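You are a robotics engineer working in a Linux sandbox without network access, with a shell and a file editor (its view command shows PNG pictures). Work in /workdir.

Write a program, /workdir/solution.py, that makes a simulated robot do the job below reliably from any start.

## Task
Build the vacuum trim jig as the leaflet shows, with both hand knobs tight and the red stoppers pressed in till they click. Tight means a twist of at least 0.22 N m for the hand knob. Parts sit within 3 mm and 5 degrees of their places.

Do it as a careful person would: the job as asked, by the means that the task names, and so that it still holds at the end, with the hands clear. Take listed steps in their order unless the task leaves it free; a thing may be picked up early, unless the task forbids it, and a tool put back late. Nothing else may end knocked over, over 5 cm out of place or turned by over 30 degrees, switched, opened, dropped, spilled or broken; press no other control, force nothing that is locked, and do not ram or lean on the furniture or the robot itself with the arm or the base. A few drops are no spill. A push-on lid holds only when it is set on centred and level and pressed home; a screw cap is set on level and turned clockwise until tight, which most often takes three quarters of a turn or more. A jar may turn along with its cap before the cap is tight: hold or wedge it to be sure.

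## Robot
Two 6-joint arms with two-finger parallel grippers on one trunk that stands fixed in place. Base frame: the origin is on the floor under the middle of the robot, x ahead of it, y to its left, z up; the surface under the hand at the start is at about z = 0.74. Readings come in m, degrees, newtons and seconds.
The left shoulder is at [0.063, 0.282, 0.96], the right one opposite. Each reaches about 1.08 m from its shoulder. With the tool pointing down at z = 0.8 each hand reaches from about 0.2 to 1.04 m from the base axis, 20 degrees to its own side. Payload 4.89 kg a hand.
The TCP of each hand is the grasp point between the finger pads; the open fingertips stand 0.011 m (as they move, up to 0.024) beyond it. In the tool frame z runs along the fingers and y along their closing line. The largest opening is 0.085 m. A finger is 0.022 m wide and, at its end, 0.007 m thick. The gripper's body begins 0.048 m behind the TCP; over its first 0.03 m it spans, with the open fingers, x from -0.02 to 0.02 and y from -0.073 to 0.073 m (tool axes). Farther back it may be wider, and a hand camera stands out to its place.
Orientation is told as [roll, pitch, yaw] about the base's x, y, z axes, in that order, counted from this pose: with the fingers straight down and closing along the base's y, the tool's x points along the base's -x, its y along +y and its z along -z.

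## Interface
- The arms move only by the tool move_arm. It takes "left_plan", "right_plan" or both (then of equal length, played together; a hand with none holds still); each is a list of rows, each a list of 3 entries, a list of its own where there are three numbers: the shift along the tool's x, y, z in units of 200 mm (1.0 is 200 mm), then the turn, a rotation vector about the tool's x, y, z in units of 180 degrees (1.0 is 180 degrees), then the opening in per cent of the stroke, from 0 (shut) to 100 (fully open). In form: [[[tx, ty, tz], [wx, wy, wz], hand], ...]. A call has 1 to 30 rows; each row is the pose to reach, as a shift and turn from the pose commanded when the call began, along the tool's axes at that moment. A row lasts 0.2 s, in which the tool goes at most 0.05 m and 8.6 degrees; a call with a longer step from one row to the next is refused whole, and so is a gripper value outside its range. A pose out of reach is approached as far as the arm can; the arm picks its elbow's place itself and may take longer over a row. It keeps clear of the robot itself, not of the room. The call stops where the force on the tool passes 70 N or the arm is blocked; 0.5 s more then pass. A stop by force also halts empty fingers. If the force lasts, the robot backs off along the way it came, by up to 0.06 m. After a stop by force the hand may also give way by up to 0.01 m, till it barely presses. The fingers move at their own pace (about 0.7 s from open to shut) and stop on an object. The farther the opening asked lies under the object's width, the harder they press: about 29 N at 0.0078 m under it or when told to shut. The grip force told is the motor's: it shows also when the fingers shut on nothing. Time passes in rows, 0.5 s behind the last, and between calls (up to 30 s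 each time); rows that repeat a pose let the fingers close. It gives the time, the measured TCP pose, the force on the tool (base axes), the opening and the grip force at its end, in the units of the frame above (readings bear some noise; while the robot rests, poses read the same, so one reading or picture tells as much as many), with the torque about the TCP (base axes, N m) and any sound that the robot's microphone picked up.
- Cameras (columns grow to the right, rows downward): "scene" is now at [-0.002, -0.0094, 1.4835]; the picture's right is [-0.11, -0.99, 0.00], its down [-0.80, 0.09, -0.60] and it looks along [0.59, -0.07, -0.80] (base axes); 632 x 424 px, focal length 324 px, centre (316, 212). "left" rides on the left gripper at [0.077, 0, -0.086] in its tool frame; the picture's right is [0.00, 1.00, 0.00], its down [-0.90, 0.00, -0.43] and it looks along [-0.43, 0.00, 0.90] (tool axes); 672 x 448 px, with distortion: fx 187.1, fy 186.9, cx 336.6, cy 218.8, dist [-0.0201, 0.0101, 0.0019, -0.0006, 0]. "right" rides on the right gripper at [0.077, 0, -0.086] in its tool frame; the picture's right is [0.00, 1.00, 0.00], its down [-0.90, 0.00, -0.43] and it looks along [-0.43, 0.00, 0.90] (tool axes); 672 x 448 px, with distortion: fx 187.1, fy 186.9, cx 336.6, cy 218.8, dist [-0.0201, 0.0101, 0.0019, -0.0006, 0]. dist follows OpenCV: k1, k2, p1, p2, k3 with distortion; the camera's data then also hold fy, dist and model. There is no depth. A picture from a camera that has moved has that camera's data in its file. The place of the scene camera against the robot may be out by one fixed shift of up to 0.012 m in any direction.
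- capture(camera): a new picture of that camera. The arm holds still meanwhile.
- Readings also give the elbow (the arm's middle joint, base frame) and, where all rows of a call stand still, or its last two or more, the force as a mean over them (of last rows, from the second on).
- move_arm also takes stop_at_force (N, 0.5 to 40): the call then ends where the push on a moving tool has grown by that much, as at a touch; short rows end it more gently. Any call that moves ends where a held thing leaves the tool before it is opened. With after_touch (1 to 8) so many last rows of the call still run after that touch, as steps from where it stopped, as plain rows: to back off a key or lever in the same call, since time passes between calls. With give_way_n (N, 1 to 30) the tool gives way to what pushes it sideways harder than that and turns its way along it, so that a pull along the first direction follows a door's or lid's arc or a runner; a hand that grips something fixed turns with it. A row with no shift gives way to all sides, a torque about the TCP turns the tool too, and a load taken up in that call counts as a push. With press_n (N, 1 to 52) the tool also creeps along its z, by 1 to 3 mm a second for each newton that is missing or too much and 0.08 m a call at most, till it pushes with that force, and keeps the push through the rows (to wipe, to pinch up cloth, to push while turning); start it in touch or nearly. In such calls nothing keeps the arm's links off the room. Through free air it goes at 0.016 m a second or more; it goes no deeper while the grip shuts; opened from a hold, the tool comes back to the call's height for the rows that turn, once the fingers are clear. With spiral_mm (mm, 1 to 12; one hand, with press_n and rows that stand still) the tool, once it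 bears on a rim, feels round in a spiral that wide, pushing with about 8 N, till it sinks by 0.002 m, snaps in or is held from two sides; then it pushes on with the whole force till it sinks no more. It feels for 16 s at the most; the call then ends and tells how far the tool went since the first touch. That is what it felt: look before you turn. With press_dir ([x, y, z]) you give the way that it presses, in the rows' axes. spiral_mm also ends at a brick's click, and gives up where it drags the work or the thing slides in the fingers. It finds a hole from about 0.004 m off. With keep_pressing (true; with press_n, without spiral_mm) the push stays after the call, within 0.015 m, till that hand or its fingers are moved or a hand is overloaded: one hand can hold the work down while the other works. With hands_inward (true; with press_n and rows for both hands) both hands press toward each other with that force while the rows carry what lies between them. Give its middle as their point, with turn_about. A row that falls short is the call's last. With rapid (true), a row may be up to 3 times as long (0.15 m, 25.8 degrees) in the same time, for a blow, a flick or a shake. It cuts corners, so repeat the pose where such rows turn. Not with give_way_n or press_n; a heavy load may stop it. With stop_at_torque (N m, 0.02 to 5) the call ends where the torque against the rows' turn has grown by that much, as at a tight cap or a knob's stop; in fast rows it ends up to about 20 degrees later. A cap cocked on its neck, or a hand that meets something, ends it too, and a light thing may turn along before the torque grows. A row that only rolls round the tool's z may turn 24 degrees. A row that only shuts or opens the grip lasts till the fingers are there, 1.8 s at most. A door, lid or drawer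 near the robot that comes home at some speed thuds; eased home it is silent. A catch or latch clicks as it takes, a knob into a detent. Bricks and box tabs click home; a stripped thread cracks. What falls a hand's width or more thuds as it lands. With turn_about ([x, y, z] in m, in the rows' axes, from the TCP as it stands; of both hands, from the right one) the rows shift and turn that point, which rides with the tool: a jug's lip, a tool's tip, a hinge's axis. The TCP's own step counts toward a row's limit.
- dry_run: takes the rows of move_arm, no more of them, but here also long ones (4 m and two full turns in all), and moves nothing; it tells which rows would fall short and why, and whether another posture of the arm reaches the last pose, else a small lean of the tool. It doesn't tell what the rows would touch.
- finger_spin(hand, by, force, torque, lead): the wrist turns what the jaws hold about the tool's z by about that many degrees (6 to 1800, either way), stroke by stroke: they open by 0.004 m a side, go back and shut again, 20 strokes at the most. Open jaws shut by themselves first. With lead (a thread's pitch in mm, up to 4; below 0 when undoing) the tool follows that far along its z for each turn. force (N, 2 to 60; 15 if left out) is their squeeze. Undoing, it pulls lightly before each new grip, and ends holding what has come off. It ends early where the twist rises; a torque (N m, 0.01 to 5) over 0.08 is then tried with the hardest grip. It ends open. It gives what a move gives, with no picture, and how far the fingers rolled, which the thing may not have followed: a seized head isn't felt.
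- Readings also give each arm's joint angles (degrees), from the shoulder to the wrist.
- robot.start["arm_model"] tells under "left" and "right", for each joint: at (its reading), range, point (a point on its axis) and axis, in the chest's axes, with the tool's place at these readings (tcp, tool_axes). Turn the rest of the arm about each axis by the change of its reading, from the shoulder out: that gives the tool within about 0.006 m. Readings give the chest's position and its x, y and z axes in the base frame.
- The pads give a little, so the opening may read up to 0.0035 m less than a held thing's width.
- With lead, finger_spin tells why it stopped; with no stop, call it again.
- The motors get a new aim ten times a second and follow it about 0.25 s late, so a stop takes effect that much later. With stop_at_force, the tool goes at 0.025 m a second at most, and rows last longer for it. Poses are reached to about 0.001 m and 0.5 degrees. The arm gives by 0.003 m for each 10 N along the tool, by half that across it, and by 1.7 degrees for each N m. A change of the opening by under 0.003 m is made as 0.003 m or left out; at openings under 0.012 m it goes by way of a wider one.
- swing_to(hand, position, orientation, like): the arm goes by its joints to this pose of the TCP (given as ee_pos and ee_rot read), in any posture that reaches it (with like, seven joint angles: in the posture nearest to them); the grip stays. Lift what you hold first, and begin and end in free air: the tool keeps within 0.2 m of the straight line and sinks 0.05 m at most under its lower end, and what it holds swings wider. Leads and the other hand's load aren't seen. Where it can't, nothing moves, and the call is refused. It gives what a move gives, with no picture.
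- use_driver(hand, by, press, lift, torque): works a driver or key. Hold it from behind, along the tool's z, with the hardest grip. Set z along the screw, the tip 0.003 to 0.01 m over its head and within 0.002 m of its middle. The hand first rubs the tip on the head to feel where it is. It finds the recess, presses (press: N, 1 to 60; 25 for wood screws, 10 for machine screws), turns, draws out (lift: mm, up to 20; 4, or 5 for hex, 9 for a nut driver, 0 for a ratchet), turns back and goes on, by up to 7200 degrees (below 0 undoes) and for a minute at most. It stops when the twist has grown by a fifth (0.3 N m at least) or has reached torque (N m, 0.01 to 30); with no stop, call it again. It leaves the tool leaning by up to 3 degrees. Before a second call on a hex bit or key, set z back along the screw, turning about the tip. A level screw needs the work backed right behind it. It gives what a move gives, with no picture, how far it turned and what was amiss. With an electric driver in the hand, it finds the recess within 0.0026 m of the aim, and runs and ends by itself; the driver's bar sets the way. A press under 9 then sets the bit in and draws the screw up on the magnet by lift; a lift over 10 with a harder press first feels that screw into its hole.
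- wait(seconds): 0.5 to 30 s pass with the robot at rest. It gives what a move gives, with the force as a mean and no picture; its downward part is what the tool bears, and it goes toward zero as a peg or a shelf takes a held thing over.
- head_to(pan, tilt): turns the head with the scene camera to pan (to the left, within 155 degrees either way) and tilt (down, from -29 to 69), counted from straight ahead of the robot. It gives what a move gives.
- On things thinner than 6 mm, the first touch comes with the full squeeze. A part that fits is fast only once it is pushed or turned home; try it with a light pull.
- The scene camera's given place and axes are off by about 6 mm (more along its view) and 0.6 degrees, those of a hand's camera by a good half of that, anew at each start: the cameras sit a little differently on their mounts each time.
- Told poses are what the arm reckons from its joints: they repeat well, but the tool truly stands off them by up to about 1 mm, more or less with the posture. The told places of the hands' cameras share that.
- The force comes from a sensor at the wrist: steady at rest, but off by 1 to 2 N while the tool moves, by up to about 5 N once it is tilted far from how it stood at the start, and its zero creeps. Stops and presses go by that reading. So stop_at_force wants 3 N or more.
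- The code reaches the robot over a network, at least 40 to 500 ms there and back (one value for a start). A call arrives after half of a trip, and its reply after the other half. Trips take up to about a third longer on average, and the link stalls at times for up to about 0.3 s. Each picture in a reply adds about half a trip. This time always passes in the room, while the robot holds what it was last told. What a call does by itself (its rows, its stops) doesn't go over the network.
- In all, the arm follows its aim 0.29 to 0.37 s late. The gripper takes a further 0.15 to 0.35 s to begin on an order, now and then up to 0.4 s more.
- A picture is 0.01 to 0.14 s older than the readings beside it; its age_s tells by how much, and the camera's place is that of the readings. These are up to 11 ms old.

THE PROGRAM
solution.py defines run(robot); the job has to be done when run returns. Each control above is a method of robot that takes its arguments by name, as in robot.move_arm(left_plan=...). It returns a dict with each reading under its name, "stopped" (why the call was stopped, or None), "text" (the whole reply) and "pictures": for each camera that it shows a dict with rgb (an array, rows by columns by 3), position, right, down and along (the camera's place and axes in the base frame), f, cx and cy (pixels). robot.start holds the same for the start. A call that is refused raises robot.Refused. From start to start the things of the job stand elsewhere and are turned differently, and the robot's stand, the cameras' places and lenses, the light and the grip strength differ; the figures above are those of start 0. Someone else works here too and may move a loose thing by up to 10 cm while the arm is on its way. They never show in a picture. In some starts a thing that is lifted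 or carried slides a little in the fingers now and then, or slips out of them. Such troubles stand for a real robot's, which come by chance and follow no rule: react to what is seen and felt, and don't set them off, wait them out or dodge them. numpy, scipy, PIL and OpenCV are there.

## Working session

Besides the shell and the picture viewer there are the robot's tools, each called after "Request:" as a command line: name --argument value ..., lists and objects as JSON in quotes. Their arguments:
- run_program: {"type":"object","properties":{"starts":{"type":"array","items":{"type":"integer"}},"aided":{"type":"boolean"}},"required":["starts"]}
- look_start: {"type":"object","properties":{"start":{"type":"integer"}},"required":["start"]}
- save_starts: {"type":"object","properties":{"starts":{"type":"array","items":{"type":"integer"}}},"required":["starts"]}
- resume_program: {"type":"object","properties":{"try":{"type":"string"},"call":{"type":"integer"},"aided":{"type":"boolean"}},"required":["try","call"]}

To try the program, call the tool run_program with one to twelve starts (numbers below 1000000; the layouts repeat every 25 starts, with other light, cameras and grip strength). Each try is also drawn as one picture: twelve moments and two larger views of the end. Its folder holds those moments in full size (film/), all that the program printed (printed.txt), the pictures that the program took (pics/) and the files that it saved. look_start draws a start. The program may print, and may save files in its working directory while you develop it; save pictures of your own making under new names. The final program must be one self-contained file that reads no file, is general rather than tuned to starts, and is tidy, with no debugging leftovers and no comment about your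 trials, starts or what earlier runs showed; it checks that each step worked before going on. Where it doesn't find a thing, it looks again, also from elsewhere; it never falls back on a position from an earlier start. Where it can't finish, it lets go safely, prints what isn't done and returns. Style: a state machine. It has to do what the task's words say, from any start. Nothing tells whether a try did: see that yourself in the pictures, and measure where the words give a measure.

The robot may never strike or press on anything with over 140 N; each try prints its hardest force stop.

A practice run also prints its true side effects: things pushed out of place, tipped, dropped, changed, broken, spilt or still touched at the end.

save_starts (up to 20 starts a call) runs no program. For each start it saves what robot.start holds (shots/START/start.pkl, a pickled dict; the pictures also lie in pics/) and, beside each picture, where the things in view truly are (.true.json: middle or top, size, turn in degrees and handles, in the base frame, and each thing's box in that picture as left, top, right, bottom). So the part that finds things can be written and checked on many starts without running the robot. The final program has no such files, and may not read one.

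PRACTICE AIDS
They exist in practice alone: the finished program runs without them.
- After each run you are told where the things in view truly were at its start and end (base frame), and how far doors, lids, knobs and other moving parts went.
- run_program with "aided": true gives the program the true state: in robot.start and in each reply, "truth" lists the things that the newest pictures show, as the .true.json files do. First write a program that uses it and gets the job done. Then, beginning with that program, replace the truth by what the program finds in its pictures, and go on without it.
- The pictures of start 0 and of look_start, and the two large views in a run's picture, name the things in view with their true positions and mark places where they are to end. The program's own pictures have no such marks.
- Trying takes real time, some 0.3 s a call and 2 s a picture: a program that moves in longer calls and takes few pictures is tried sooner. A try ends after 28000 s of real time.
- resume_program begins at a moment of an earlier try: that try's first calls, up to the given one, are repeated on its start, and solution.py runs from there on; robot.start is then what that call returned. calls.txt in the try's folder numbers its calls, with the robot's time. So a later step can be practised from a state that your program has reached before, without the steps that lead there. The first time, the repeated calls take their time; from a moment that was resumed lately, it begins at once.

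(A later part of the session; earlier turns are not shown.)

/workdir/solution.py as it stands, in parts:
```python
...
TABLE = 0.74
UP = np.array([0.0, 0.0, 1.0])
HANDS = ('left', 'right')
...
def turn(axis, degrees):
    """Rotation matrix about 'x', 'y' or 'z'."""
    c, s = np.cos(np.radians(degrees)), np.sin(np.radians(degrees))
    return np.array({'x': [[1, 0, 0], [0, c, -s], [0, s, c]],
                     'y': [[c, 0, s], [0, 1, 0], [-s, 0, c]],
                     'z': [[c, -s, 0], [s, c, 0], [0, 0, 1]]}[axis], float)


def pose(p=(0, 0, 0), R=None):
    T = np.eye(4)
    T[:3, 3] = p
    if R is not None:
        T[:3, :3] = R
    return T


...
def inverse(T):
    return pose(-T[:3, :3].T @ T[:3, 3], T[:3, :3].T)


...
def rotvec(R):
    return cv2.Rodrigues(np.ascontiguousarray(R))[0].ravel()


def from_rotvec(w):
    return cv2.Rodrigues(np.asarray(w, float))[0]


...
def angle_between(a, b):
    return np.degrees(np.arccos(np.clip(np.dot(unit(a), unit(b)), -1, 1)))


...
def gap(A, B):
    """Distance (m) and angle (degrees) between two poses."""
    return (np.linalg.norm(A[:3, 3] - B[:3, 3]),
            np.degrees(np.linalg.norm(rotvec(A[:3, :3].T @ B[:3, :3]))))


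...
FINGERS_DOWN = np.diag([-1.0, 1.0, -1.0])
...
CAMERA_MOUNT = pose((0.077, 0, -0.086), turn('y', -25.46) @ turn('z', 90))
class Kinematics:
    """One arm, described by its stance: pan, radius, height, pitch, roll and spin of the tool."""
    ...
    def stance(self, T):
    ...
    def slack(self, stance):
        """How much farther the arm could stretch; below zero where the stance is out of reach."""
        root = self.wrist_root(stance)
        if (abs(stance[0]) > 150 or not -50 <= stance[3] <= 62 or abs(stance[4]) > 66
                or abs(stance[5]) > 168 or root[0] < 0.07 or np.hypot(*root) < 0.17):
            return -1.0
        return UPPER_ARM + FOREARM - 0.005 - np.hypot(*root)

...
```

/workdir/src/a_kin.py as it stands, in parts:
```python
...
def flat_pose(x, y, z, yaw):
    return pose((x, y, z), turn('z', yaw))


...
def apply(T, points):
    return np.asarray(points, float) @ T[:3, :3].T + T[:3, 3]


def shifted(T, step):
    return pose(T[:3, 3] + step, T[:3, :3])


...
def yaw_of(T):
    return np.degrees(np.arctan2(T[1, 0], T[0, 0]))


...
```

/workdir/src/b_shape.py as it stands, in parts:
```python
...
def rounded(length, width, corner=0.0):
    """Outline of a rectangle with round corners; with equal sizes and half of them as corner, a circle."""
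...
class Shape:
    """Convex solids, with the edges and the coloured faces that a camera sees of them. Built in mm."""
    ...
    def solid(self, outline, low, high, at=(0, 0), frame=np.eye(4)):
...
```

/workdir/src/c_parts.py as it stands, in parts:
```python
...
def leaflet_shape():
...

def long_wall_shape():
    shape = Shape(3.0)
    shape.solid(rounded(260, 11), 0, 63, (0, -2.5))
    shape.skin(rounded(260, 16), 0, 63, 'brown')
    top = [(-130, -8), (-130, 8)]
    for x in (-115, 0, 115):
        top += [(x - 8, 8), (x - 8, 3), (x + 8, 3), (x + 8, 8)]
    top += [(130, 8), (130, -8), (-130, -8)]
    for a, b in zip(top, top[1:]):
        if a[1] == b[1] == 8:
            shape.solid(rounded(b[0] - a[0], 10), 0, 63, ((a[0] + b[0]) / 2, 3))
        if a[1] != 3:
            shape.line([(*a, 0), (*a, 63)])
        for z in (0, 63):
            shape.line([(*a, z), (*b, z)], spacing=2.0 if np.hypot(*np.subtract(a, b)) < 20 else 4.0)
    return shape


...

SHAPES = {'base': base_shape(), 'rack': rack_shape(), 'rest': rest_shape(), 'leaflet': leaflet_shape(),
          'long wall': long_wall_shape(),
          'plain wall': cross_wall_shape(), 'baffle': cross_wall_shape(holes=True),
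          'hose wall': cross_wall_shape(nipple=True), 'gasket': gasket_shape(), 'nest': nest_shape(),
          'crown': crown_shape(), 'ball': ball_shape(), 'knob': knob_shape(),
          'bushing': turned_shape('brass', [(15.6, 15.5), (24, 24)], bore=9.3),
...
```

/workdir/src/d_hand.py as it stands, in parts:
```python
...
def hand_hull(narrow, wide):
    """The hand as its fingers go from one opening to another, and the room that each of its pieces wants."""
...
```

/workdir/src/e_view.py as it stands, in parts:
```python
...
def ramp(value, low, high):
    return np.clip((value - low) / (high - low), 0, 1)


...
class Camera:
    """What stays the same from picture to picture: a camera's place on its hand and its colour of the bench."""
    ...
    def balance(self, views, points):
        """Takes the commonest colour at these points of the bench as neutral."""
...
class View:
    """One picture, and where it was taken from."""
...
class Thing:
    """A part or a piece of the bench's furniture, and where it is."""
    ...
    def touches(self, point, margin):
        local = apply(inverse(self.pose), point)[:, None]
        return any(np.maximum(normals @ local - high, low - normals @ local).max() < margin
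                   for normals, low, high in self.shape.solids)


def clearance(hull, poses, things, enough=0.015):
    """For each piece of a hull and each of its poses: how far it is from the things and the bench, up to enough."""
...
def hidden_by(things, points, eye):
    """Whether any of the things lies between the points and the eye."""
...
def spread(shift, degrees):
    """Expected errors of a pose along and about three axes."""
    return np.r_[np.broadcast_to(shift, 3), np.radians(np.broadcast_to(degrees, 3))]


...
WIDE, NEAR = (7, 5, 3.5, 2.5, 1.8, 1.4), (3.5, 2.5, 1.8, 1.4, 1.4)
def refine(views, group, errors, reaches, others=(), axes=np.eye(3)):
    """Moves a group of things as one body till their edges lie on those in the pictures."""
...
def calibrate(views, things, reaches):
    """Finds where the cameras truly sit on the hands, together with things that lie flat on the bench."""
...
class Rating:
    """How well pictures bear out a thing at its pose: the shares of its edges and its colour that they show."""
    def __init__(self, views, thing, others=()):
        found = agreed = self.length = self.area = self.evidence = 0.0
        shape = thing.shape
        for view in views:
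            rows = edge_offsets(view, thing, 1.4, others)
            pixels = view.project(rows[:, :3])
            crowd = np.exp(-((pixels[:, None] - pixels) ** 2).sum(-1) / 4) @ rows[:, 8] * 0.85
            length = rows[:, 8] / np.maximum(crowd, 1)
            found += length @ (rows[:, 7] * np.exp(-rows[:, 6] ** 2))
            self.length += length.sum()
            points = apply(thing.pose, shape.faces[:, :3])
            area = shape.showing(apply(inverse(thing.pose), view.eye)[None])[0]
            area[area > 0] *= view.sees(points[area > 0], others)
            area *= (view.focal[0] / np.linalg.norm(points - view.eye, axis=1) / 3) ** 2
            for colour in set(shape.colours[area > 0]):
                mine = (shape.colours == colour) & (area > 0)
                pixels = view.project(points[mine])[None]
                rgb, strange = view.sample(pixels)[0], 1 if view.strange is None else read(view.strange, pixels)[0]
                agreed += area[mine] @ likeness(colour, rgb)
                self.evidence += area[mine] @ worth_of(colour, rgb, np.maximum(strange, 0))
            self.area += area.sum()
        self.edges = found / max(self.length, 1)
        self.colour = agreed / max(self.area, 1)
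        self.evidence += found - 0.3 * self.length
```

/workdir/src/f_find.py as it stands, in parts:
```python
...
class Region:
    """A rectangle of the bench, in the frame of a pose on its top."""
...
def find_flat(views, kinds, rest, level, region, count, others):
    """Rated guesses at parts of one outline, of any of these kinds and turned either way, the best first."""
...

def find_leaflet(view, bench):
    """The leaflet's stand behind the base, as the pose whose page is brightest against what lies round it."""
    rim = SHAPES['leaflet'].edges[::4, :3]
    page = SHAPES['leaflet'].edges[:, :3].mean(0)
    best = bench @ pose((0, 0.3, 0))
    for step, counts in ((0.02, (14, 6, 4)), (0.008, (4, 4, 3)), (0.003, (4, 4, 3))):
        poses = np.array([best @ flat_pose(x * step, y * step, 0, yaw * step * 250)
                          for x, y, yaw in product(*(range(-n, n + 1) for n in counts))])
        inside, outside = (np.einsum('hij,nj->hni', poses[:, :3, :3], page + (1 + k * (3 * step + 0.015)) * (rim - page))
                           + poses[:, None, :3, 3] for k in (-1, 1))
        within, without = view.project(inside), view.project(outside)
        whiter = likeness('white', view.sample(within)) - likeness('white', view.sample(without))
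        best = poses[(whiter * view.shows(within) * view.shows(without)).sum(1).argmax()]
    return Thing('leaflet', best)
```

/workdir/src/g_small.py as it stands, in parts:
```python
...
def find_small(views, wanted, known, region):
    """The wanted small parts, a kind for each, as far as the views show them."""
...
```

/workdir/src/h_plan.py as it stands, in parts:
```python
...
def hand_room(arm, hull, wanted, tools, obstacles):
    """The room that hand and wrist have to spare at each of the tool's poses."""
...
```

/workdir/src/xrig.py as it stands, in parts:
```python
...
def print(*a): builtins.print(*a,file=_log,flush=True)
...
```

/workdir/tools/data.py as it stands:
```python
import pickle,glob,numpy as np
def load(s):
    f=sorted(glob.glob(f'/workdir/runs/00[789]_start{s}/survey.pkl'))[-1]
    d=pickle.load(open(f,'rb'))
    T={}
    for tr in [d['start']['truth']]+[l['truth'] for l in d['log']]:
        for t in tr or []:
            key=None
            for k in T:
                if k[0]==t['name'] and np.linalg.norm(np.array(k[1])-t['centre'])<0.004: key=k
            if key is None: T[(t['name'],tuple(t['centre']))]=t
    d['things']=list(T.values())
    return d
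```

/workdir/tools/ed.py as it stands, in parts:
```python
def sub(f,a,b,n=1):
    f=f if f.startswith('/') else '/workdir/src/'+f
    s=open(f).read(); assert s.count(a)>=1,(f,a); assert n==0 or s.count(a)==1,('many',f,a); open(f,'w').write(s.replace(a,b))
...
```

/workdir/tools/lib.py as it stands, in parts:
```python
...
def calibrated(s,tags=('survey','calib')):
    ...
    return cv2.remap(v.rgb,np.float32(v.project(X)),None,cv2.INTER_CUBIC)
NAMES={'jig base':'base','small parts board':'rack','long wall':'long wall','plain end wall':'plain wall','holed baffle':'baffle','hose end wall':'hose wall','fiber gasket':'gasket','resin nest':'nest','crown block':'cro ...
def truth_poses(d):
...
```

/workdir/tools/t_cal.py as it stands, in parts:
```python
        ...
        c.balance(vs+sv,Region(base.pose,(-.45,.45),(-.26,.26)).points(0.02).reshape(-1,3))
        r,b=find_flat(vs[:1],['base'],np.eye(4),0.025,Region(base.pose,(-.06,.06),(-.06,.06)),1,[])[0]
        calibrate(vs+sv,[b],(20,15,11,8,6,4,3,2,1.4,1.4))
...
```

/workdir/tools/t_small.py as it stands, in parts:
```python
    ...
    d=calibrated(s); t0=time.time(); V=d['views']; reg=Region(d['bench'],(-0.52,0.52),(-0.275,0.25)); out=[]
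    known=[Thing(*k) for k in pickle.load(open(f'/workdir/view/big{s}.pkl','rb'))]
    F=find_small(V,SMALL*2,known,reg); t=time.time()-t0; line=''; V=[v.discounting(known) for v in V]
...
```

```bash
cd /workdir/tools; sed -i 's/Region(base.pose,(-.06,.06),(-.06,.06)),1/Region(base.pose,(-.26,.26),(-.18,.18)),2/' t_cal.py; export OMP_NUM_THREADS=1 OPENBLAS_NUM_THREADS=1; (python t_cal.py $(seq 0 2 24) > /tmp/a.txt 2>&1 &  python t_cal.py $(seq 1 2 24) > /tmp/b.txt 2>&1; wait); cat /tmp/a.txt /tmp/b.txt | sed 's/scene.*ev//; s/  */ /g' | cut -c1-210
```

```text
0 110/78 | l first 0.61 1.00 -> 0.85 dm [ 0.1 0.2 -0. ] [ 0. -0. 0.] db 0.1 0.0 | r first 0.79 1.00 -> 0.78 dm [0. 0.1 0. ] [ 0. -0. 0.1] db 0.1 0.1 5s
2 104/87 | l first 0.43 0.98 -> 0.83 dm [ 0.1 -0.2 -0. ] [-0.1 -0. 0. ] db 0.1 0.1 | r first 0.35 0.95 -> 0.77 dm [0.1 0. 0. ] [ 0. -0. -0.] db 0.0 0.0 5s
4 162/119 | l first 0.64 1.00 -> 0.85 dm [ 0.1 0.1 -0.1] [ 0. -0. -0.] db 0.1 0.0 4s
6 108/93 | l first 0.63 1.00 -> 0.75 dm [-0. 0.2 0.1] [ 0.1 0. -0. ] db 0.1 0.0 | r first 0.79 1.00 -> 0.77 dm [ 0. 0.1 -0.1] [ 0. -0. 0.] db 0.0 0.0 6s
8 105/83 | l first 0.33 0.98 -> 0.74 dm [-0. 0.3 0.1] [ 0.1 -0. 0. ] db 0.1 0.0 | r first 0.26 0.99 -> 0.76 dm [ 0. 0. -0.] [ 0. -0. 0.] db 0.0 0.0 6s
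10 95/66 | l first 0.52 1.00 -> 0.84 dm [-0.1 0.1 0. ] [0. 0. 0.] db 0.1 0.0 | r first 0.72 1.00 -> 0.82 dm [ 0. 0.1 -0. ] [ 0. -0. -0.] db 0.0 0.0 6s
12 98/84 | l first 0.58 1.00 -> 0.84 dm [-0.3 0.2 -0.1] [ 0. 0.1 -0. ] db 0.1 0.1 | r first 0.42 0.99 -> 0.80 dm [ 0. -0. -0.1] [-0. -0. 0.] db 0.0 0.0 6s
14 142/100 | l first 0.85 1.00 -> 0.80 dm [0.1 0. 0. ] [ 0. -0. -0.] db 0.0 0.0 | r first 0.57 1.00 -> 0.82 dm [-0. 0.1 0.1] [ 0. 0. -0.] db 0.0 0.0 5s
16 108/89 | l first 0.77 1.00 -> 0.77 dm [ 0.2 -0.1 0.1] [-0. -0.1 0. ] db 0.1 0.1 | r first 0.50 1.00 -> 0.78 dm [-0.3 0. -0.1] [-0. 0.1 0. ] db 0.3 0.0 5s
18 80/69 | l first 0.33 0.98 -> 0.82 dm [-0.6 0.3 0.1] [ 0.1 0.2 -0.2] db 0.1 0.3 | r first 0.34 0.98 -> 0.80 dm [0.2 0.1 0. ] [ 0. -0.1 -0. ] db 0.1 0.0 5s
20 118/73 | l first 0.86 1.00 -> 0.84 dm [-0.3 0. -0. ] [-0. 0.1 -0. ] db 0.1 0.1 | r first 0.81 1.00 -> 0.82 dm [0.1 0.3 0.1] [ 0.1 -0. -0. ] db 0.1 0.0 6s
22 93/66 | l first 0.48 0.99 -> 0.81 dm [-0.1 0.1 0. ] [ 0. -0. 0.] db 0.0 0.0 | r first 0.58 1.00 -> 0.71 dm [ 0.1 -0.1 -0.1] [-0. -0. -0.1] db 0.2 0.1 6s
24 109/90 | l first 0.36 0.99 -> 0.84 dm [ 0.2 -0.2 -0.2] [-0.1 -0. -0. ] db 0.1 0.1 | r first 0.43 0.99 -> 0.80 dm [-0. 0.1 -0.1] [0. 0. 0.] db 0.0 0.0 6s
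1 81/67 | l first 0.43 0.99 -> 0.82 dm [ 0.1 0.1 -0.1] [ 0. -0. -0.] db 0.1 0.0 4s
3 108/90 | l first 0.45 1.00 -> 0.86 dm [-0. -0.3 -0.1] [-0.1 -0. 0. ] db 0.0 0.0 | r first 0.78 1.00 -> 0.77 dm [-0.4 -0.2 -0.3] [-0.1 0.1 -0. ] db 0.1 0.0 5s
5 115/98 | l first 0.76 0.89 -> 0.77 dm [-0.3 -0.1 0. ] [-0. 0. 0.] db 0.1 0.0 | r first 0.46 0.83 -> 0.72 dm [-0.4 -0.3 -0. ] [-0.1 0.1 0. ] db 0.1 0.1 6s
7 92/77 | l first 0.56 1.00 -> 0.78 dm [0. 0.3 0.1] [ 0.1 -0. 0.1] db 0.1 0.1 | r first 0.78 1.00 -> 0.75 dm [ 0.1 0.1 -0. ] [ 0. 0. -0.1] db 0.1 0.1 6s
9 138/103 | l first 0.31 0.99 -> 0.79 dm [-0.1 0.2 0.1] [0.1 0. 0. ] db 0.1 0.0 | r first 0.78 1.00 -> 0.79 dm [-0. 0. 0.] [ 0. 0. -0.] db 0.0 0.0 6s
11 181/132 | l first 0.49 0.99 -> 0.85 dm [-0. 0.2 0. ] [ 0.1 0. -0. ] db 0.0 0.0 | r first 0.76 1.00 -> 0.78 dm [ 0.1 -0.2 -0.1] [-0. -0. -0.] db 0.0 0.0 6s
13 118/90 | l first 0.70 1.00 -> 0.78 dm [-0.1 -0.1 -0.1] [-0. 0. 0.] db 0.1 0.0 | r first 0.45 0.99 -> 0.78 dm [ 0. 0. -0.] [ 0. -0. 0.] db 0.0 0.0 6s
15 94/79 | l first 0.75 1.00 -> 0.85 dm [ 0.1 -0.1 -0.1] [-0. -0. 0.] db 0.0 0.0 | r first 0.49 1.00 -> 0.77 dm [ 0.1 -0.2 -0.1] [-0. -0. -0.] db 0.1 0.1 6s
17 110/82 | l first 0.63 1.00 -> 0.76 dm [-0.1 0.1 -0. ] [ 0. 0. -0.] db 0.1 0.0 | r first 0.75 1.00 -> 0.73 dm [ 0. 0. -0.] [ 0. -0. -0.] db 0.0 0.0 5s
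19 114/87 | l first 0.55 1.00 -> 0.76 dm [-0. 0.3 0.2] [ 0.1 -0. 0. ] db 0.0 0.0 | r first 0.48 1.00 -> 0.79 dm [-0.1 0. 0. ] [ 0. -0. 0.1] db 0.0 0.0 6s
21 83/72 | l first 0.50 1.00 -> 0.76 dm [0.4 0.5 0.2] [ 0.1 -0.1 0. ] db 0.1 0.0 | r first 0.64 1.00 -> 0.79 dm [ 0.1 0. -0.1] [ 0. -0. 0.] db 0.1 0.1 6s
23 107/91 | l first 0.62 1.00 -> 0.85 dm [-0.1 0.1 -0.1] [0. 0. 0.] db 0.1 0.0 | r first 0.42 0.99 -> 0.82 dm [0.1 0.1 0. ] [ 0. -0. 0.] db 0.0 0.0 6s
```

```bash
cd /workdir; python - <<'E'
import pickle
d=pickle.load(open('runs/009_start20/survey.pkl','rb'))
print(d['start']['arm_model']['left']); print([k for k in d['start']]); print(d['start']['text'][:1500] if 'text' in d['start'] else '')
E
cat tools/ed.py; cat runs/009_start20/calls.txt | head -8; nproc; free -m
```

```text
{'at': [0.28, 7.98, 0.0, 98.02, 106.03, 89.98, 0.28], 'range': [[-170.0, 170.0], [-95.0, 112.0], [0.0, 0.0], [2.0, 164.0], [-66.0, 273.0], [-170.0, 170.0], [-175.0, 175.0]], 'point': [[0.06, 0.42, 0.0], [0.0593, 0.282, 0.0], [0.0593, 0.282, 0.0], [0.119, 0.4127, 0.4209], [0.4958, 0.4109, 0.3128], [0.4952, 0.2839, 0.3128], [0.5952, 0.2834, 0.2129]], 'axis': [[0.0, 0.0, -1.0], [0.0048, 1.0, 0.0], [0.0, 0.0, 0.0], [0.0048, 1.0, 0.0], [-0.0048, -1.0, 0.0], [1.0, -0.0048, 0.0005], [-0.0005, 0.0003, 1.0]], 'slides': [False, False, False, False, False, False, False], 'tcp': [0.5953, 0.2833, 0.0708], 'tool_axes': [[-1.0, -0.0001, -0.0005], [-0.0001, 1.0, -0.0003], [0.0005, -0.0003, -1.0]]}
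['stopped', 'text', 'clock', 'left_ee_pos', 'left_ee_rot', 'left_ft_force', 'left_torque', 'left_width', 'left_grip_force', 'left_joint angles', 'left_elbow', 'right_ee_pos', 'right_ee_rot', 'right_ft_force', 'right_torque', 'right_width', 'right_grip_force', 'right_joint angles', 'right_elbow', 'chest position', 'chest axes', 'head pan, tilt', 'truth', 'arm_model']
clock: 0.0
left_ee_pos: [0.5953, 0.2834, 1.0308]
left_ee_rot: [0.0, 0.0, 0.0]
left_ft_force: [0.0, 0.0, 0.0]
left_torque: [0.0, 0.0, 0.0]
left_width: 0.0852
left_grip_force: 0.0
left_joint angles: [0.3, 8.0, 0.0, 98.0, 106.0, 90.0, 0.3]
left_elbow: [0.1191, 0.4129, 1.3812]
right_ee_pos: [0.6544, -0.2335, 1.0853]
right_ee_rot: [0.1, 0.0, 0.1]
right_ft_force: [0.0, 0.0, 0.0]
right_torque: [0.0, 0.0, 0.0]
right_width: 0.0852
right_grip_force: 0.1
right_joint angles: [5.0, 16.2, 0.0, 79.8, 96.0, 89.9, 4.9]
right_elbow: [0.1771, -0.403, 1.3681]
chest position: [0.0001, 0.0002, 0.96]
chest axes: [[1.0, 0.0, 0.0], [0.0, 1.0, 0.0], [0.0, 0.0, 1.0]]
head pan, tilt: [8.7, 57.8]
def sub(f,a,b,n=1):
    f=f if f.startswith('/') else '/workdir/src/'+f
    s=open(f).read(); assert s.count(a)>=1,(f,a); assert n==0 or s.count(a)==1,('many',f,a); open(f,'w').write(s.replace(a,b))
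def between(f,a,b,new):
    f='/workdir/src/'+f; s=open(f).read(); i=s.index(a); j=len(s) if b is None else s.index(b,i); open(f,'w').write(s[:i]+new+s[j:])
1 2.7 s move_arm
2 5.9 s move_arm
3 6.2 s capture
4 8.9 s move_arm
5 9.3 s capture
6 11.2 s move_arm
7 11.5 s capture
8 13.3 s move_arm
2
               total        used        free      shared  buff/cache   available
Mem:            3984         356        3023          13         825        3627
Swap:              0           0           0
```

```bash
cd /workdir; cat > src/i_arm.py <<'E'


# ---------------------------------------------------------------- moving an arm

STROKE = 0.085
BRISK, GENTLE, SLOW, CREEP = (0.08, 18), (0.05, 12), (0.005, 2), (0.0015, 1)    # m and degrees a row


def between(A, B, share):
    return pose(A[:3, 3] + share * (B[:3, 3] - A[:3, 3]), A[:3, :3] @ from_rotvec(share * rotvec(A[:3, :3].T @ B[:3, :3])))


def paced(path, pace):
    """Rows along a path that start and end gently."""
    effort = np.r_[0, np.cumsum([max(np.divide(gap(a, b), pace)) for a, b in pairwise(path)])]
    shares = np.linspace(0, 1, int(1.5 * effort[-1]) + 2)[1:-1]
    marks = np.interp(shares ** 2 * (3 - 2 * shares) * effort[-1], effort, np.arange(len(path)))
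    return [between(path[int(mark)], path[int(mark) + 1], mark % 1) for mark in marks] + [path[-1]]


class Arm:
    """One arm with its camera, the pose and opening that it was last told, and what it holds."""

    def __init__(self, robot, hand):
        self.robot, self.hand, self.reading = robot, hand, robot.start
        self.kinematics, self.camera = Kinematics(hand, robot.start), Camera()
        self.aim, self.opening = self.tool, STROKE
        self.load = self.hold = None
        self.home = self.kinematics.tool(np.array([55 * self.kinematics.side, 0.42, TABLE + 0.31, 0, 0, 0]))

    @property
    def tool(self):
        turned = Rotation.from_euler('xyz', self.reading[self.hand + '_ee_rot'], degrees=True)
        return pose(self.reading[self.hand + '_ee_pos'], turned.as_matrix() @ FINGERS_DOWN)

    @property
    def width(self):
        return self.reading[self.hand + '_width']

    @property
    def force(self):
        return np.array(self.reading[self.hand + '_ft_force'])

    @property
    def torque(self):
        return np.array(self.reading[self.hand + '_torque'])

    def play(self, poses, **options):
        """Moves through the poses, one a row; gives the reason if the arm stopped short."""
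        for first in range(0, len(poses), 30):
            chunk = np.array(poses[first:first + 30])
            rows = [[(step[:3, 3] / 0.2).tolist(), (rotvec(step[:3, :3]) / np.pi).tolist(), 100 * self.opening / STROKE]
                    for step in inverse(self.aim) @ chunk]
            self.reading = self.robot.move_arm(**{self.hand + '_plan': rows}, **options)
            self.aim = self.tool if self.reading['stopped'] or 'press_n' in options else chunk[-1]
            note('   play', self.hand[0], len(rows), options, 'off', (self.tool - chunk[-1])[:3, 3] * 1e3, 'F', self.force, 'w %.1f' % (self.width * 1e3), self.reading['stopped'] or '', extra(self.reading))  #D
            if self.load:
                self.load.pose = self.tool @ self.hold
            if self.reading['stopped']:
                break
        return self.reading['stopped']

    def move(self, goal, pace=GENTLE):
        """Goes straight to a pose through free air."""
        return self.play(paced([self.aim, goal], pace), rapid=True)

    def feel(self, goal, pace, force):
        """Goes straight and evenly towards a pose; gives the reason if it was stopped on the way."""
        count = int(max(np.divide(gap(self.aim, goal), pace))) + 1
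        return self.play([between(self.aim, goal, (k + 1) / count) for k in range(count)], stop_at_force=force)

    def grip(self, opening):
        self.opening = float(np.clip(opening, 0, STROKE))
        self.play([self.aim])

    def look(self):
        view = View(self.robot.capture(camera=self.hand)['pictures'][self.hand], self.camera, self.width)
        if self.load:
            self.load.pose = view.tool @ self.hold
        return view

    def room(self, tools, obstacles):
        """The room that hand and load have to spare at each of the tool's poses."""
        width = round(self.width, 3)
        room = hand_room(self, *hand_hull(width, width if self.load else max(width, self.opening)), tools, obstacles)
        return np.minimum(room, clearance(self.load.shape.hull, tools @ self.hold, obstacles).min(0)) if self.load else room

    def within_reach(self, stances):
        """The poses of stances, each drawn in or pushed out as far as the arm needs to take it."""
        shifts = np.outer(sorted(np.arange(-150, 151) * 0.002, key=abs), (0, 1, 0, 0, 0, 0))
        first = (self.kinematics.slack(stances[:, None] + shifts) >= -0.002).argmax(1)
        return np.array([self.kinematics.tool(stance) for stance in stances + shifts[first]])

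    def route(self, goal, obstacles):
        """The legs of a way to a pose: up, across and down, as low as clears the obstacles."""
        start, end = (self.kinematics.stance(T) for T in (self.aim, goal))
        shares = np.linspace(0, 1, int(max(gap(self.aim, goal)[0] / 0.015, np.abs(end - start).max() / 6)) + 3)[:, None]
        line = np.array([self.kinematics.tool(stance) for stance in start + shares * (end - start)])
        line[:, :3, 3] = self.aim[:3, 3] + shares * (goal[:3, 3] - self.aim[:3, 3])
        line = self.kinematics.stance(line)
        ways = []
        for height in max(TABLE + 0.095, min(start[2], end[2])) + np.arange(0, 0.24, 0.015):
            raised = line.copy()
            raised[:, 2] = np.maximum(line[:, 2], height)
            across = self.within_reach(raised)
            ways.append((min(self.room(across, obstacles).min(), 0.007) - 0.002 * height, raised, across))
            if ways[-1][0] >= 0.007 - 0.002 * height:
                break
        _, raised, across = max(ways, key=lambda way: way[0])
        up, down = (self.within_reach(np.linspace(a, b, 12)) for a, b in ((start, raised[0]), (raised[-1], end)))
        note('  route %.3f room %.1f' % (raised[:, 2].max(), 1e3 * self.room(across, obstacles).min()), end)  #D
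        return [leg for leg in ([self.aim, *up[1:]], across, [*down[:-1], goal]) if max(gap(leg[0], leg[-1])) > 1e-4]

    def travel(self, goal, obstacles):
        """Goes to a pose over the obstacles; gives the reason if it was stopped on the way."""
        calls = [[]]
        for leg in self.route(goal, obstacles):
            rows = paced(leg, GENTLE if self.load else BRISK)
            if len(calls[-1]) + len(rows) > 30:
                calls.append([])
            calls[-1] += rows
        return next(filter(None, (self.play(rows, rapid=True) for rows in calls if rows)), None)

    def viewpoint(self, point, height, slant, obstacles, spins=range(-150, 151, 30), earlier=()):
        """The best pose from which to see a point, slant degrees off the fingers' line, from other sides than earlier."""
        way = point - self.kinematics.shoulder
        pan = np.degrees(np.arctan2(way[1], way[0])) + 9 * self.kinematics.side
        tools, costs = [], []
        for lean, spin, rise in product((0, 12, 24, 36), spins, (0, 0.03, 0.07, 0.15)):
            R = turn('z', pan) @ turn('y', -lean) @ turn('z', spin) @ FINGERS_DOWN
            sight, offset = R @ turn('y', -slant)[:, 2], R @ CAMERA_MOUNT[:3, 3]
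            eye = point + sight * (height + rise + offset[2] - point[2]) / sight[2]
            tools.append(pose(eye - offset, R))
            alike = max((ramp(angle_between(eye - point, view.eye - point), 45, 0) for view in earlier), default=0)
            costs.append(lean / 40 + rise / 0.05 + 3 * alike + 2 * ramp(sight[2], -0.8, -0.5))
        tools, stances = np.array(tools), self.kinematics.stance(np.array(tools))
        costs = np.array(costs) + np.abs(stances[:, 5] - self.kinematics.stance(self.aim)[5]) / 400
        around = point + np.r_[np.eye(3), -np.eye(3)[:2]] * 0.008
        others = [thing for thing in obstacles if not thing.touches(point, 0.002)]
        usable = np.flatnonzero(self.kinematics.slack(stances) > 0)
        usable = usable[self.room(tools[usable], obstacles) > 0.006]
        hidden = [hidden_by(others, around, (tools[k] @ CAMERA_MOUNT)[:3, 3]).mean() for k in usable]
        return tools[usable[np.argmin(costs[usable] + 6 * np.array(hidden))]] if len(usable) else None
E
cat > src/y_dev.py <<'E'


# ---------------------------------------------------------------- development harness
import builtins, pickle, time, glob, os, traceback, resource
np.set_printoptions(precision=2, suppress=True, linewidth=200)
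_log = open('log.txt', 'w'); _t0 = time.time(); _P = [None]
def note(*a):
    builtins.print('%6.1f' % (_P[0].clock if _P[0] else 0), *a, file=_log, flush=True)
_KNOWN = ('clock', 'left_', 'right_', 'chest', 'head pan', 'truth')
def extra(r):
    return ' / '.join(l for l in r['text'].split('\n') if l.strip() and not l.startswith(_KNOWN))[:400]
class Proxy:
    def __init__(s, robot):
        s.r = robot; s.start = robot.start; s.Refused = robot.Refused; s.calls = 0; s.clock = robot.start['clock']; s.truth = robot.start.get('truth'); s.pics = 0
    def __getattr__(s, name):
        f = getattr(s.r, name)
        def call(**k):
            s.calls += 1; r = f(**k); s.clock = r.get('clock', s.clock); s.truth = r.get('truth') or s.truth
            return r
        return call
class _Pickler(pickle.Pickler):
    def persistent_id(s, o):
        if isinstance(o, type) and globals().get(o.__name__) is o and o.__module__ == Thing.__module__: return ('class', o.__name__)
        if isinstance(o, Shape): return ('shape', [k for k in SHAPES if SHAPES[k] is o][0])
        if isinstance(o, Proxy): return ('robot', 0)
        if isinstance(o, np.ndarray) and o.dtype == np.float32 and o.shape[:2] == (448, 672): return ('none', 0)
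class _Unpickler(pickle.Unpickler):
    def persistent_load(s, p):
        return globals()[p[1]] if p[0] == 'class' else SHAPES[p[1]] if p[0] == 'shape' else _P[0] if p[0] == 'robot' else None
def dump(o, f):
    with open(f, 'wb') as h: _Pickler(h).dump(o)
def undump(f):
    import gc
    o = _Unpickler(open(f, 'rb')).load()
    for v in gc.get_objects():
        if isinstance(v, View) and v.__dict__.get('smooth', 0) is None: del v.__dict__['smooth']
    return o
def checkpoint(job, state):
    p = _P[0]; note('== %s call %d real %.0f cpu %.0f mem %.0f' % (state.__name__, p.calls, time.time() - _t0, time.process_time(), resource.getrusage(0).ru_maxrss / 1e3), getattr(job.part, 'kind', ''))
    if state.__name__ in SAVE_AT: dump((job, state.__name__, p.calls), 'state_%04d_%.1f.pkl' % (p.calls, p.clock))
def keep(tag, views, things):
    p = _P[0]; dump((views, things), 'see_%04d_%s.pkl' % (p.calls, tag))
SAVE_AT = ('choose', 'seat', 'tighten', 'press')
def run(robot):
    p = _P[0] = Proxy(robot)
    try:
        if p.clock > 0:
            start = os.getcwd().split('_start')[-1]
            f = sorted(glob.glob('/workdir/runs/*_start%s/state_*_%.1f.pkl' % (start, p.clock)))[-1]
            job, name, p.calls = undump(f); note('resumed', f)
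            if 'patch' in globals(): name = patch(job) or name
            job.run(getattr(job, name))
        else:
            job = Job(p)
            job.run(job.find_base)
    except Exception:
        note(traceback.format_exc()); print(traceback.format_exc()[-700:])
E
cat > tools/build.sh <<'E'
#!/bin/bash
cd /workdir
if [ "$1" = final ]; then cat src/[a-w]_*.py | grep -v '#D$' > solution.py; else cat src/[a-w]_*.py src/y_dev.py $@ > solution.py; fi
python -m py_compile solution.py && wc -l solution.py
E
chmod +x tools/build.sh; python - <<'E'
import sys; sys.path.insert(0,'/workdir/tools')
from ed import *
sub('c_parts.py','''def long_wall_shape():''','''def backdrop_shape():
    """What the hands keep out of: the back of the bench, where other things stand, and the wall behind it."""
    shape = Shape(8.0)
    shape.solid(rounded(1600, 200), 0, 50, (0, 365))
    shape.solid(rounded(1600, 200), 0, 190, (0, 390))
    shape.solid(rounded(1600, 200), 0, 900, (0, 500))
    return shape


def long_wall_shape():''')
sub('c_parts.py',''''leaflet': leaflet_shape(),
          'long wall': long_wall_shape(),''',''''leaflet': leaflet_shape(),
          'backdrop': backdrop_shape(), 'long wall': long_wall_shape(),''')
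E
```

```text
(no output)
```

```bash
cd /workdir; cat > tools/t_big2.py <<'E'
from lib import *
for s in map(int,sys.argv[1:]):
    d=calibrated(s); t0=time.time(); V=d['views']; reg=Region(d['bench'],(-0.62,0.62),(-0.32,0.34)); old=[Thing(*k) for k in pickle.load(open(f'/workdir/view/big{s}.pkl','rb'))]; known=old[:2]; line='%d'%s
    for kinds,rest,level,n in ((['rack'],0,19,1),(['long wall'],0,63,2),(['nest'],0,12,1),(['gasket'],14,18,1),(['crown'],0,22,1),(['plain wall','baffle','hose wall'],0,55,3)):
        G=find_flat(V,kinds,pose((0,0,rest*MM)),level*MM,reg,n+2,known); mine=[t for t in old if t.kind in kinds]
        for t in mine:
            g=[r for r,th in G if th.kind==t.kind and np.linalg.norm(th.pose[:3,3]-t.pose[:3,3])<0.005]
            r=g[0] if g else None
            print(s,'T',t.kind.replace(' ','_'),*(('%.2f %.2f %.0f'%(r.edges,r.colour,r.evidence),) if r else ('0 0 0',)))
        for r,th in G:
            if all(np.linalg.norm(th.pose[:3,3]-t.pose[:3,3])>0.006 for t in mine): print(s,'F',th.kind.replace(' ','_'),'%.2f %.2f %.0f'%(r.edges,r.colour,r.evidence), '%.0f'%min(np.linalg.norm(th.pose[:3,3]-t.pose[:3,3])*1e3 for t in mine))
        known+=mine
E
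cd tools; export OMP_NUM_THREADS=1 OPENBLAS_NUM_THREADS=1; time (python t_big2.py $(seq 0 2 24) > /tmp/a.txt 2>&1 &  python t_big2.py $(seq 1 2 24) > /tmp/b.txt 2>&1; wait); cat /tmp/a.txt /tmp/b.txt > /tmp/big.txt; python - <<'E'
import collections
R=collections.defaultdict(list)
for l in open('/tmp/big.txt'):
    p=l.split(); R[p[2],p[1]].append((float(p[3]),float(p[4]),float(p[5]),p[0],p[6:]))
for k in sorted(R):
    v=sorted(R[k],key=lambda x:x[0]); print(k,v[:3] if k[1]=='T' else v[-3:], 'colour min',min(x[1] for x in v) if k[1]=='T' else '')
E
```

```text
('baffle', 'F') [(0.26, 0.52, -191.0, '10', ['217']), (0.27, 0.51, -194.0, '10', ['239']), (0.27, 0.51, -196.0, '10', ['239'])] colour min 
('baffle', 'T') [(0.52, 0.98, 192.0, '22', []), (0.59, 0.98, 261.0, '3', []), (0.62, 0.98, 297.0, '15', [])] colour min 0.96
('crown', 'F') [(0.28, 0.0, -4.0, '8', ['331']), (0.4, 0.0, -19.0, '0', ['332']), (0.4, 0.0, -19.0, '0', ['332'])] colour min 
('crown', 'T') [(0.7, 0.95, 1212.0, '22', []), (0.8, 0.95, 1406.0, '0', []), (0.81, 0.93, 1237.0, '24', [])] colour min 0.65
('gasket', 'F') [(0.46, 0.68, 980.0, '10', ['37']), (0.47, 0.68, 1034.0, '3', ['41']), (0.47, 0.68, 1032.0, '3', ['41'])] colour min 
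('gasket', 'T') [(0.64, 0.99, 2771.0, '21', []), (0.65, 0.99, 2686.0, '7', []), (0.66, 0.99, 3080.0, '9', [])] colour min 0.97
('hose_wall', 'F') [(0.28, 0.47, -237.0, '10', ['239']), (0.29, 0.46, -247.0, '10', ['217']), (0.29, 0.45, -250.0, '10', ['239'])] colour min 
('hose_wall', 'T') [(0.48, 0.96, 183.0, '22', []), (0.56, 0.98, 285.0, '0', []), (0.59, 0.97, 289.0, '3', [])] colour min 0.95
('long_wall', 'F') [(0.32, 0.07, -1617.0, '23', ['236']), (0.41, 0.6, 534.0, '5', ['115']), (0.46, 0.53, 261.0, '5', ['115'])] colour min 
('long_wall', 'T') [(0.57, 0.91, 1750.0, '19', []), (0.6, 0.92, 1838.0, '19', []), (0.62, 0.89, 1874.0, '6', [])] colour min 0.78
('nest', 'F') [(0.43, 0.84, 586.0, '7', ['99']), (0.48, 0.86, 387.0, '7', ['99']), (0.49, 0.85, 388.0, '7', ['99'])] colour min 
('nest', 'T') [(0.65, 0.82, 2267.0, '22', []), (0.65, 0.69, 1356.0, '3', []), (0.67, 0.91, 1921.0, '15', [])] colour min 0.63
('plain_wall', 'F') [(0.32, 0.47, -190.0, '10', ['217']), (0.33, 0.47, -194.0, '10', ['239']), (0.33, 0.47, -194.0, '10', ['239'])] colour min 
('plain_wall', 'T') [(0.63, 0.98, 241.0, '8', []), (0.63, 0.99, 235.0, '22', []), (0.66, 0.99, 277.0, '0', [])] colour min 0.98
('rack', 'F') [(0.55, 0.86, 3461.0, '1', ['56']), (0.56, 0.86, 3482.0, '20', ['56']), (0.57, 0.88, 3841.0, '10', ['56'])] colour min 
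('rack', 'T') [(0.68, 0.94, 4434.0, '3', []), (0.7, 0.94, 4656.0, '19', []), (0.74, 0.96, 5357.0, '24', [])] colour min 0.89
real	2m33.992s
user	4m52.767s
sys	0m1.182s
```

```bash
cd /workdir; python - <<'E'
import sys; sys.path.insert(0,'/workdir/tools')
from ed import *
sub('f_find.py','''def find_leaflet(''','''LARGE = ((['rack'], 0, 19), (['long wall'], 0, 63), (['nest'], 0, 12), (['gasket'], 14, 18), (['crown'], 0, 22),
         (['plain wall', 'baffle', 'hose wall'], 0, 55))    # kinds of one outline, height of their foot and of their top face


def find_large(views, wanted, known, region):
    """The wanted large parts, a kind for each, as far as the views show them."""
    found = []
    for kinds, foot, level in LARGE:
        mine = [kind for kind in wanted if kind in kinds]
        places = []
        for rating, thing in find_flat(views, sorted(set(mine)), pose((0, 0, foot * MM)), level * MM, region,
                                       len(mine) + 2, known + found) if mine else ():
            if rating.borne_out:
                place = next((p for p in places if any(t.touches(thing.middle, 0.004) or gap(t.pose, thing.pose)[0] < 0.012
                                                       for _, t in p.values())), None)
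                if place is None:
                    places.append(place := {})
                place.setdefault(thing.kind, (rating.evidence + 1e4, thing))
        worth = np.array([[place.get(kind, [0])[0] for kind in mine] for place in places]).reshape(len(places), len(mine))
        found += [places[row][mine[column]][1] for row, column in zip(*linear_sum_assignment(-worth)) if worth[row, column]]
    return found


def find_leaflet(''')
sub('e_view.py','''        self.evidence += found - 0.3 * self.length
''','''        self.evidence += found - 0.3 * self.length
        self.borne_out = self.edges + 0.5 * self.colour > 0.88
''')
E
cat > src/j_job.py <<'E'


# ---------------------------------------------------------------- the job

class Step:
    """A step of the leaflet: a kind of part and its seats on the base (x, y, z in mm, and yaw).

    The part meets its guides when it is entry mm over its seat, and may be let go up to drop mm over it.
    """

    def __init__(self, kind, seats, entry, drop=0, hosts=()):
        self.kind, self.entry, self.drop, self.hosts = kind, entry * MM, drop * MM, hosts
        self.seats = [flat_pose(x * MM, y * MM, z * MM, yaw) for x, y, z, yaw in seats]


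def pair(x, y, z):
    return [(-x, y, z, 0), (x, y, z, 0)]


LEAFLET = [Step('ball', pair(153, -66, 11), 14, 9), Step('bushing', pair(153, 66, 9.5), 15.5, 6),
           Step('long wall', [(0, 52, 17, 180), (0, -52, 17, 0)], 8),
           Step('hose wall', [(115, 0, 25, 0)], 55, hosts=['long wall']),
           Step('baffle', [(0, 0, 25, 0)], 55, hosts=['long wall']),
           Step('plain wall', [(-115, 0, 25, 0)], 55, hosts=['long wall']),
           Step('gasket', [(0, 0, 80, 0)], 33, 13), Step('nest', [(0, 0, 84, 0)], 29),
           Step('ring', pair(80, 0, 96), 17, 12), Step('knob', pair(80, 0, 106), 7),
           Step('dowel', pair(28, 0, 100), 12, 3, ['nest']), Step('stopper', pair(62, -32, 87), 9, 6, ['nest']),
           Step('crown', [(0, 0, 112, 0)], 22, hosts=['dowel'])]
PARTS = [step.kind for step in LEAFLET for _ in step.seats]
IN_HAND = spread((0.002, 0.0003, 0.002), (0.7, 5, 0.5))
SEEN_ANEW = spread((0.003, 0.003, 0.002), (0.5, 0.5, 1))


class Job:
    """The state machine: each state is a method that returns the next one, or None at the end."""

    def __init__(self, robot):
        self.robot, self.arms = robot, [Arm(robot, hand) for hand in HANDS]
        self.base = self.bench = self.scene = self.backdrop = None
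        self.fixtures, self.loose, self.built = [], [], []
        self.open_seats = [(step, seat) for step in LEAFLET for seat in step.seats]
        self.arm = self.step = self.part = self.transfer = self.seat_taken = None

    def run(self, state):
        while state:
            checkpoint(self, state)  #D
            state = state()

    # ---- what is where

    def things(self, but=None):
        return [thing for thing in self.built + self.fixtures + self.loose if thing is not but]

    def obstacles(self, but=None):
        return self.things(but) + [self.backdrop]

    def region(self, half, front, back):
        return Region(self.bench, (-half, half), (front, back))

    # ---- moving

    def take_over(self, arm):
        """Makes an arm the working one; the other goes out of its way."""
        if self.arm not in (None, arm):
            self.arm.travel(self.arm.home, self.obstacles())
        self.arm = arm

    def go(self, goal):
        return self.arm.travel(goal, self.obstacles(self.arm.load))

    def look_at(self, point, height, slant, **wishes):
        """A new view of a point with the working arm's camera, in a list that is empty if there is no place for it."""
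        tool = self.arm.viewpoint(point, height, slant, self.obstacles(self.arm.load), **wishes)
        return [] if tool is None or self.go(tool) else [self.arm.look()]

    def nearest_arm(self, point):
        return min(self.arms, key=lambda arm: np.linalg.norm((point - arm.kinematics.shoulder)[:2]))

    # ---- states: getting to know the bench

    def find_base(self):
        for arm in self.arms:
            arm.travel(arm.home, [])
        zone = Region(pose(TABLE * UP), (0.25, 1.15), (-0.85, 0.85))
        for head in (None, (0, 50), (25, 45), (-25, 45)):
            if head:
                self.robot.head_to(pan=head[0], tilt=head[1])
            self.scene = View(self.robot.capture(camera='scene')['pictures']['scene'], Camera())
            self.scene.camera.balance([self.scene], zone.points(0.02).reshape(-1, 3))
            guesses = find_flat([self.scene], ['base'], np.eye(4), 0.025, zone, 3, [])
            if guesses and guesses[0][0].borne_out:
                self.base = guesses[0][1]
                self.built = [self.base]
                self.set_bench()
                return self.calibrate_cameras
        return self.give_up('the base was not found')

    def set_bench(self):
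        """The bench's frame lies under the base, with its front towards the robot."""
        self.bench = self.base.pose @ flat_pose(0, 0, 0, 180 * (self.base.pose[0, 1] < 0))
        self.backdrop = Thing('backdrop', self.bench)
        self.fixtures = [find_leaflet(self.scene, self.bench)]

    def calibrate_cameras(self):
        self.arms = [arm for arm in self.arms if np.linalg.norm((self.base.middle - arm.kinematics.shoulder)[:2]) < 0.97]
        self.views, rough = [], self.base.pose
        for arm in self.arms:
            self.take_over(arm)
            views = []
            for x, spin in ((0, 0), (0.1, 120), (0, 60), (0, -60), (-0.1, -120)):
                views += self.look_at(apply(self.bench, (x, -0.03, 0)), TABLE + 0.16, 6, spins=[spin])
            arm.camera.balance(views, self.region(0.45, -0.26, 0.2).points(0.02).reshape(-1, 3))
            guesses = find_flat(views[:1], ['base'], np.eye(4), 0.025, self.region(0.28, -0.2, 0.2), 2, [])
            if not guesses:
                return self.give_up('the hand camera does not see the base')
            calibrate(views, [guesses[0][1]], (20, 15, 11, 8, 6, 4, 3, 2, 1.4, 1.4))
            turns = [Thing('base', guesses[0][1].pose @ flat_pose(0, 0, 0, yaw)) for yaw in (0, 180)]
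            self.base.pose = max(turns, key=lambda thing: Rating(views, thing).evidence).pose
            note('mount', (inverse(CAMERA_MOUNT) @ arm.camera.mount)[:3, 3] * 1e3, 'base', self.base.pose[:3, 3] * 1e3, yaw_of(self.base.pose), Rating(views, self.base).edges)  #D
            if arm is self.arms[0]:
                self.scene.tool = min((thing.pose for thing in turns), key=lambda T: gap(T, rough)[1]) @ inverse(rough) @ self.scene.tool
                self.set_bench()
            self.views += views
            points = [apply(self.bench, (x, y, 0)) for k, x in enumerate(np.linspace(-0.39, 0.39, 7))
                      for y in (-0.2, -0.04, 0.13)[::(-1) ** k]]
            for point in points:
                if self.nearest_arm(point) is arm:
                    self.views += self.look_at(point, TABLE + 0.15, 6)
        return self.sort_out

    def sort_out(self):
        large = find_large(self.views, ['rack'] + PARTS, self.things(), self.region(0.62, -0.32, 0.34))
        self.fixtures += [thing for thing in large if thing.kind == 'rack']
        self.fixtures += [Thing('rest', shifted(thing.pose, -0.014 * UP)) for thing in large if thing.kind == 'gasket']
        self.loose = [thing for thing in large if thing.kind != 'rack']
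        self.loose += find_small(self.views, [kind for kind in PARTS if kind in SMALL], self.things(), self.region(0.52, -0.275, 0.25))
        for t in self.loose: note('found', t.kind, apply(inverse(self.bench), t.middle) * 1e3, 'tilt %.0f' % angle_between(t.pose[:3, 2], UP))  #D
        keep('survey', self.views, self.things())  #D
        self.views = []
        return self.choose

    def choose(self):
        return None

    def give_up(self, why):
        print('Not done:', why)
E
cat > src/x4.py <<'E'
def choose(self):
    arm=self.arm; T=arm.tool.copy(); T=arm.viewpoint(self.base.middle,0.92,6,self.obstacles()); self.go(T)
    def rep(tag):
        D=inverse(T)@arm.tool; A=inverse(T)@arm.aim; note(tag,'aim',A[:3,3]*1e3,np.degrees(rotvec(A[:3,:3])),'tool',D[:3,3]*1e3,np.degrees(rotvec(D[:3,:3])))
    rep('start')
    for i in range(3): arm.play([arm.aim]); rep('still')
    for d in (0.1,0.1,0.1,0.3,0.3,-0.3,-0.3,1,-1,3,-3): arm.play([arm.aim@pose((d*MM,0,0))]); rep('x %.1f'%d)
    for d in (0.1,0.1,0.3,-0.3,1,-1): arm.play([arm.aim@pose(R=turn('z',d))]); rep('spin %.1f'%d)
    for i in range(3):
        arm.feel(arm.aim@pose((0,0,0.01)),CREEP,4); rep('feel')
    arm.move(T); rep('back')
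    for w in (0.03,0.02,0.016,0.0,0.012,0.085): arm.grip(w); rep('grip %.3f -> %.4f'%(w,arm.width))
    V=[arm.look() for i in range(3)]
    for v in V:
        b=Thing('base',self.base.pose.copy()); refine([v],[b],SEEN_ANEW,NEAR); D=inverse(self.base.pose)@b.pose; note('see',D[:3,3]*1e3,np.degrees(rotvec(D[:3,:3])))
Job.choose=choose
E
tools/build.sh src/x4.py
```

```text
1826 solution.py
```

Request:
run_program --starts '[20,11]'

```text
start 20: the program ran to its end; ended at 178 s after 100 calls; force stops 0; side effects: none; picture: runs/012_start20/film.png
truly, at the start (base frame, m): jig base middle [0.503, 0.15, 0.797], turned -90.0 degrees; long wall middle [0.49, 0.442, 0.771], turned 3.0 degrees; long wall middle [0.52, 0.375, 0.771], turned -4.0 degrees; plain end wall middle [0.333, -0.188, 0.767], turned 107.0 degrees; holed baffle middle [0.582, -0.138, 0.767], turned 68.0 degrees; hose end wall middle [0.402, -0.098, 0.767], turned 178.0 degrees; fiber gasket middle [0.463, 0.556, 0.756], turned 5.0 degrees; resin nest middle [0.499, -0.329, 0.754], turned 169.0 degrees; crown block middle [0.322, -0.098, 0.751], turned -82.0 degrees; dowel pin middle [0.263, 0.09, 0.757], turned 152.0 degrees; spacer ring middle [0.294, 0.445, 0.745], turned 26.0 degrees; tooling ball middle [0.267, 0.249, 0.76], turned -90.0 degrees; flanged bushing middle [0.264, -0.051, 0.752], turned 170.0 degrees; dowel pin middle [0.277, 0.322, 0.757], turned -113.0 degrees; spacer ring middle [0.325, 0.336, 0.745], turned -86.0 degrees; tooling ball middle [0.354, 0.393, 0.76], turned -143.0 degrees
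truly, at the end (base frame, m): jig base middle [0.503, 0.15, 0.797], turned -90.0 degrees; long wall middle [0.49, 0.442, 0.771], turned 3.0 degrees; long wall middle [0.52, 0.375, 0.771], turned -4.0 degrees; plain end wall middle [0.333, -0.188, 0.767], turned 107.0 degrees; holed baffle middle [0.582, -0.138, 0.767], turned 68.0 degrees; hose end wall middle [0.402, -0.098, 0.767], turned 178.0 degrees; fiber gasket middle [0.463, 0.556, 0.756], turned 5.0 degrees; resin nest middle [0.499, -0.329, 0.754], turned 169.0 degrees; crown block middle [0.322, -0.098, 0.751], turned -82.0 degrees; dowel pin middle [0.263, 0.09, 0.757], turned 152.0 degrees; tooling ball middle [0.267, 0.249, 0.76], turned -90.0 degrees; flanged bushing middle [0.264, -0.051, 0.752], turned 170.0 degrees; dowel pin middle [0.277, 0.322, 0.757], turned -113.0 degrees; spacer ring middle [0.325, 0.336, 0.745], turned -86.0 degrees; tooling ball middle [0.354, 0.393, 0.76], turned -143.0 degrees; flanged bushing middle [0.455, -0.159, 0.752], turned 166.0 degrees

start 11: the program ran to its end; ended at 176 s after 100 calls; force stops 0; side effects: none; picture: runs/012_start11/film.png
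truly, at the start (base frame, m): jig base middle [0.603, 0.15, 0.797], turned -90.0 degrees; long wall middle [0.552, 0.443, 0.771], turned 5.0 degrees; long wall middle [0.643, 0.383, 0.771], turned 5.0 degrees; plain end wall middle [0.633, -0.074, 0.767], turned 112.0 degrees; holed baffle middle [0.753, -0.041, 0.767], turned 14.0 degrees; hose end wall middle [0.542, -0.105, 0.767], turned -180.0 degrees; fiber gasket middle [0.5, 0.562, 0.756], turned 8.0 degrees; resin nest middle [0.542, -0.318, 0.754], turned 102.0 degrees; crown block middle [0.4, -0.191, 0.751], turned 102.0 degrees; dowel pin middle [0.487, 0.177, 0.757], turned -180.0 degrees; spacer ring middle [0.363, 0.103, 0.745], turned 11.0 degrees; tooling ball middle [0.407, 0.234, 0.765], turned -90.0 degrees; flanged bushing middle [0.358, 0.157, 0.752], turned 179.0 degrees; dowel pin middle [0.378, 0.416, 0.757], turned -161.0 degrees; spacer ring middle [0.483, -0.063, 0.745], turned -32.0 degrees; tooling ball middle [0.414, 0.387, 0.76], turned -46.0 degrees
truly, at the end (base frame, m): jig base middle [0.603, 0.15, 0.797], turned -90.0 degrees; long wall middle [0.552, 0.443, 0.771], turned 5.0 degrees; long wall middle [0.643, 0.383, 0.771], turned 5.0 degrees; plain end wall middle [0.633, -0.074, 0.767], turned 112.0 degrees; holed baffle middle [0.753, -0.041, 0.767], turned 14.0 degrees; hose end wall middle [0.542, -0.105, 0.767], turned -180.0 degrees; fiber gasket middle [0.5, 0.562, 0.756], turned 8.0 degrees; resin nest middle [0.542, -0.318, 0.754], turned 102.0 degrees; crown block middle [0.4, -0.191, 0.751], turned 102.0 degrees; dowel pin middle [0.487, 0.177, 0.757], turned -180.0 degrees; spacer ring middle [0.363, 0.103, 0.745], turned 11.0 degrees; tooling ball middle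 [0.407, 0.234, 0.765], turned -90.0 degrees; flanged bushing middle [0.358, 0.157, 0.752], turned 179.0 degrees; dowel pin middle [0.378, 0.416, 0.757], turned -161.0 degrees; spacer ring middle [0.483, -0.063, 0.745], turned -32.0 degrees; tooling ball middle [0.414, 0.387, 0.76], turned -46.0 degrees
```

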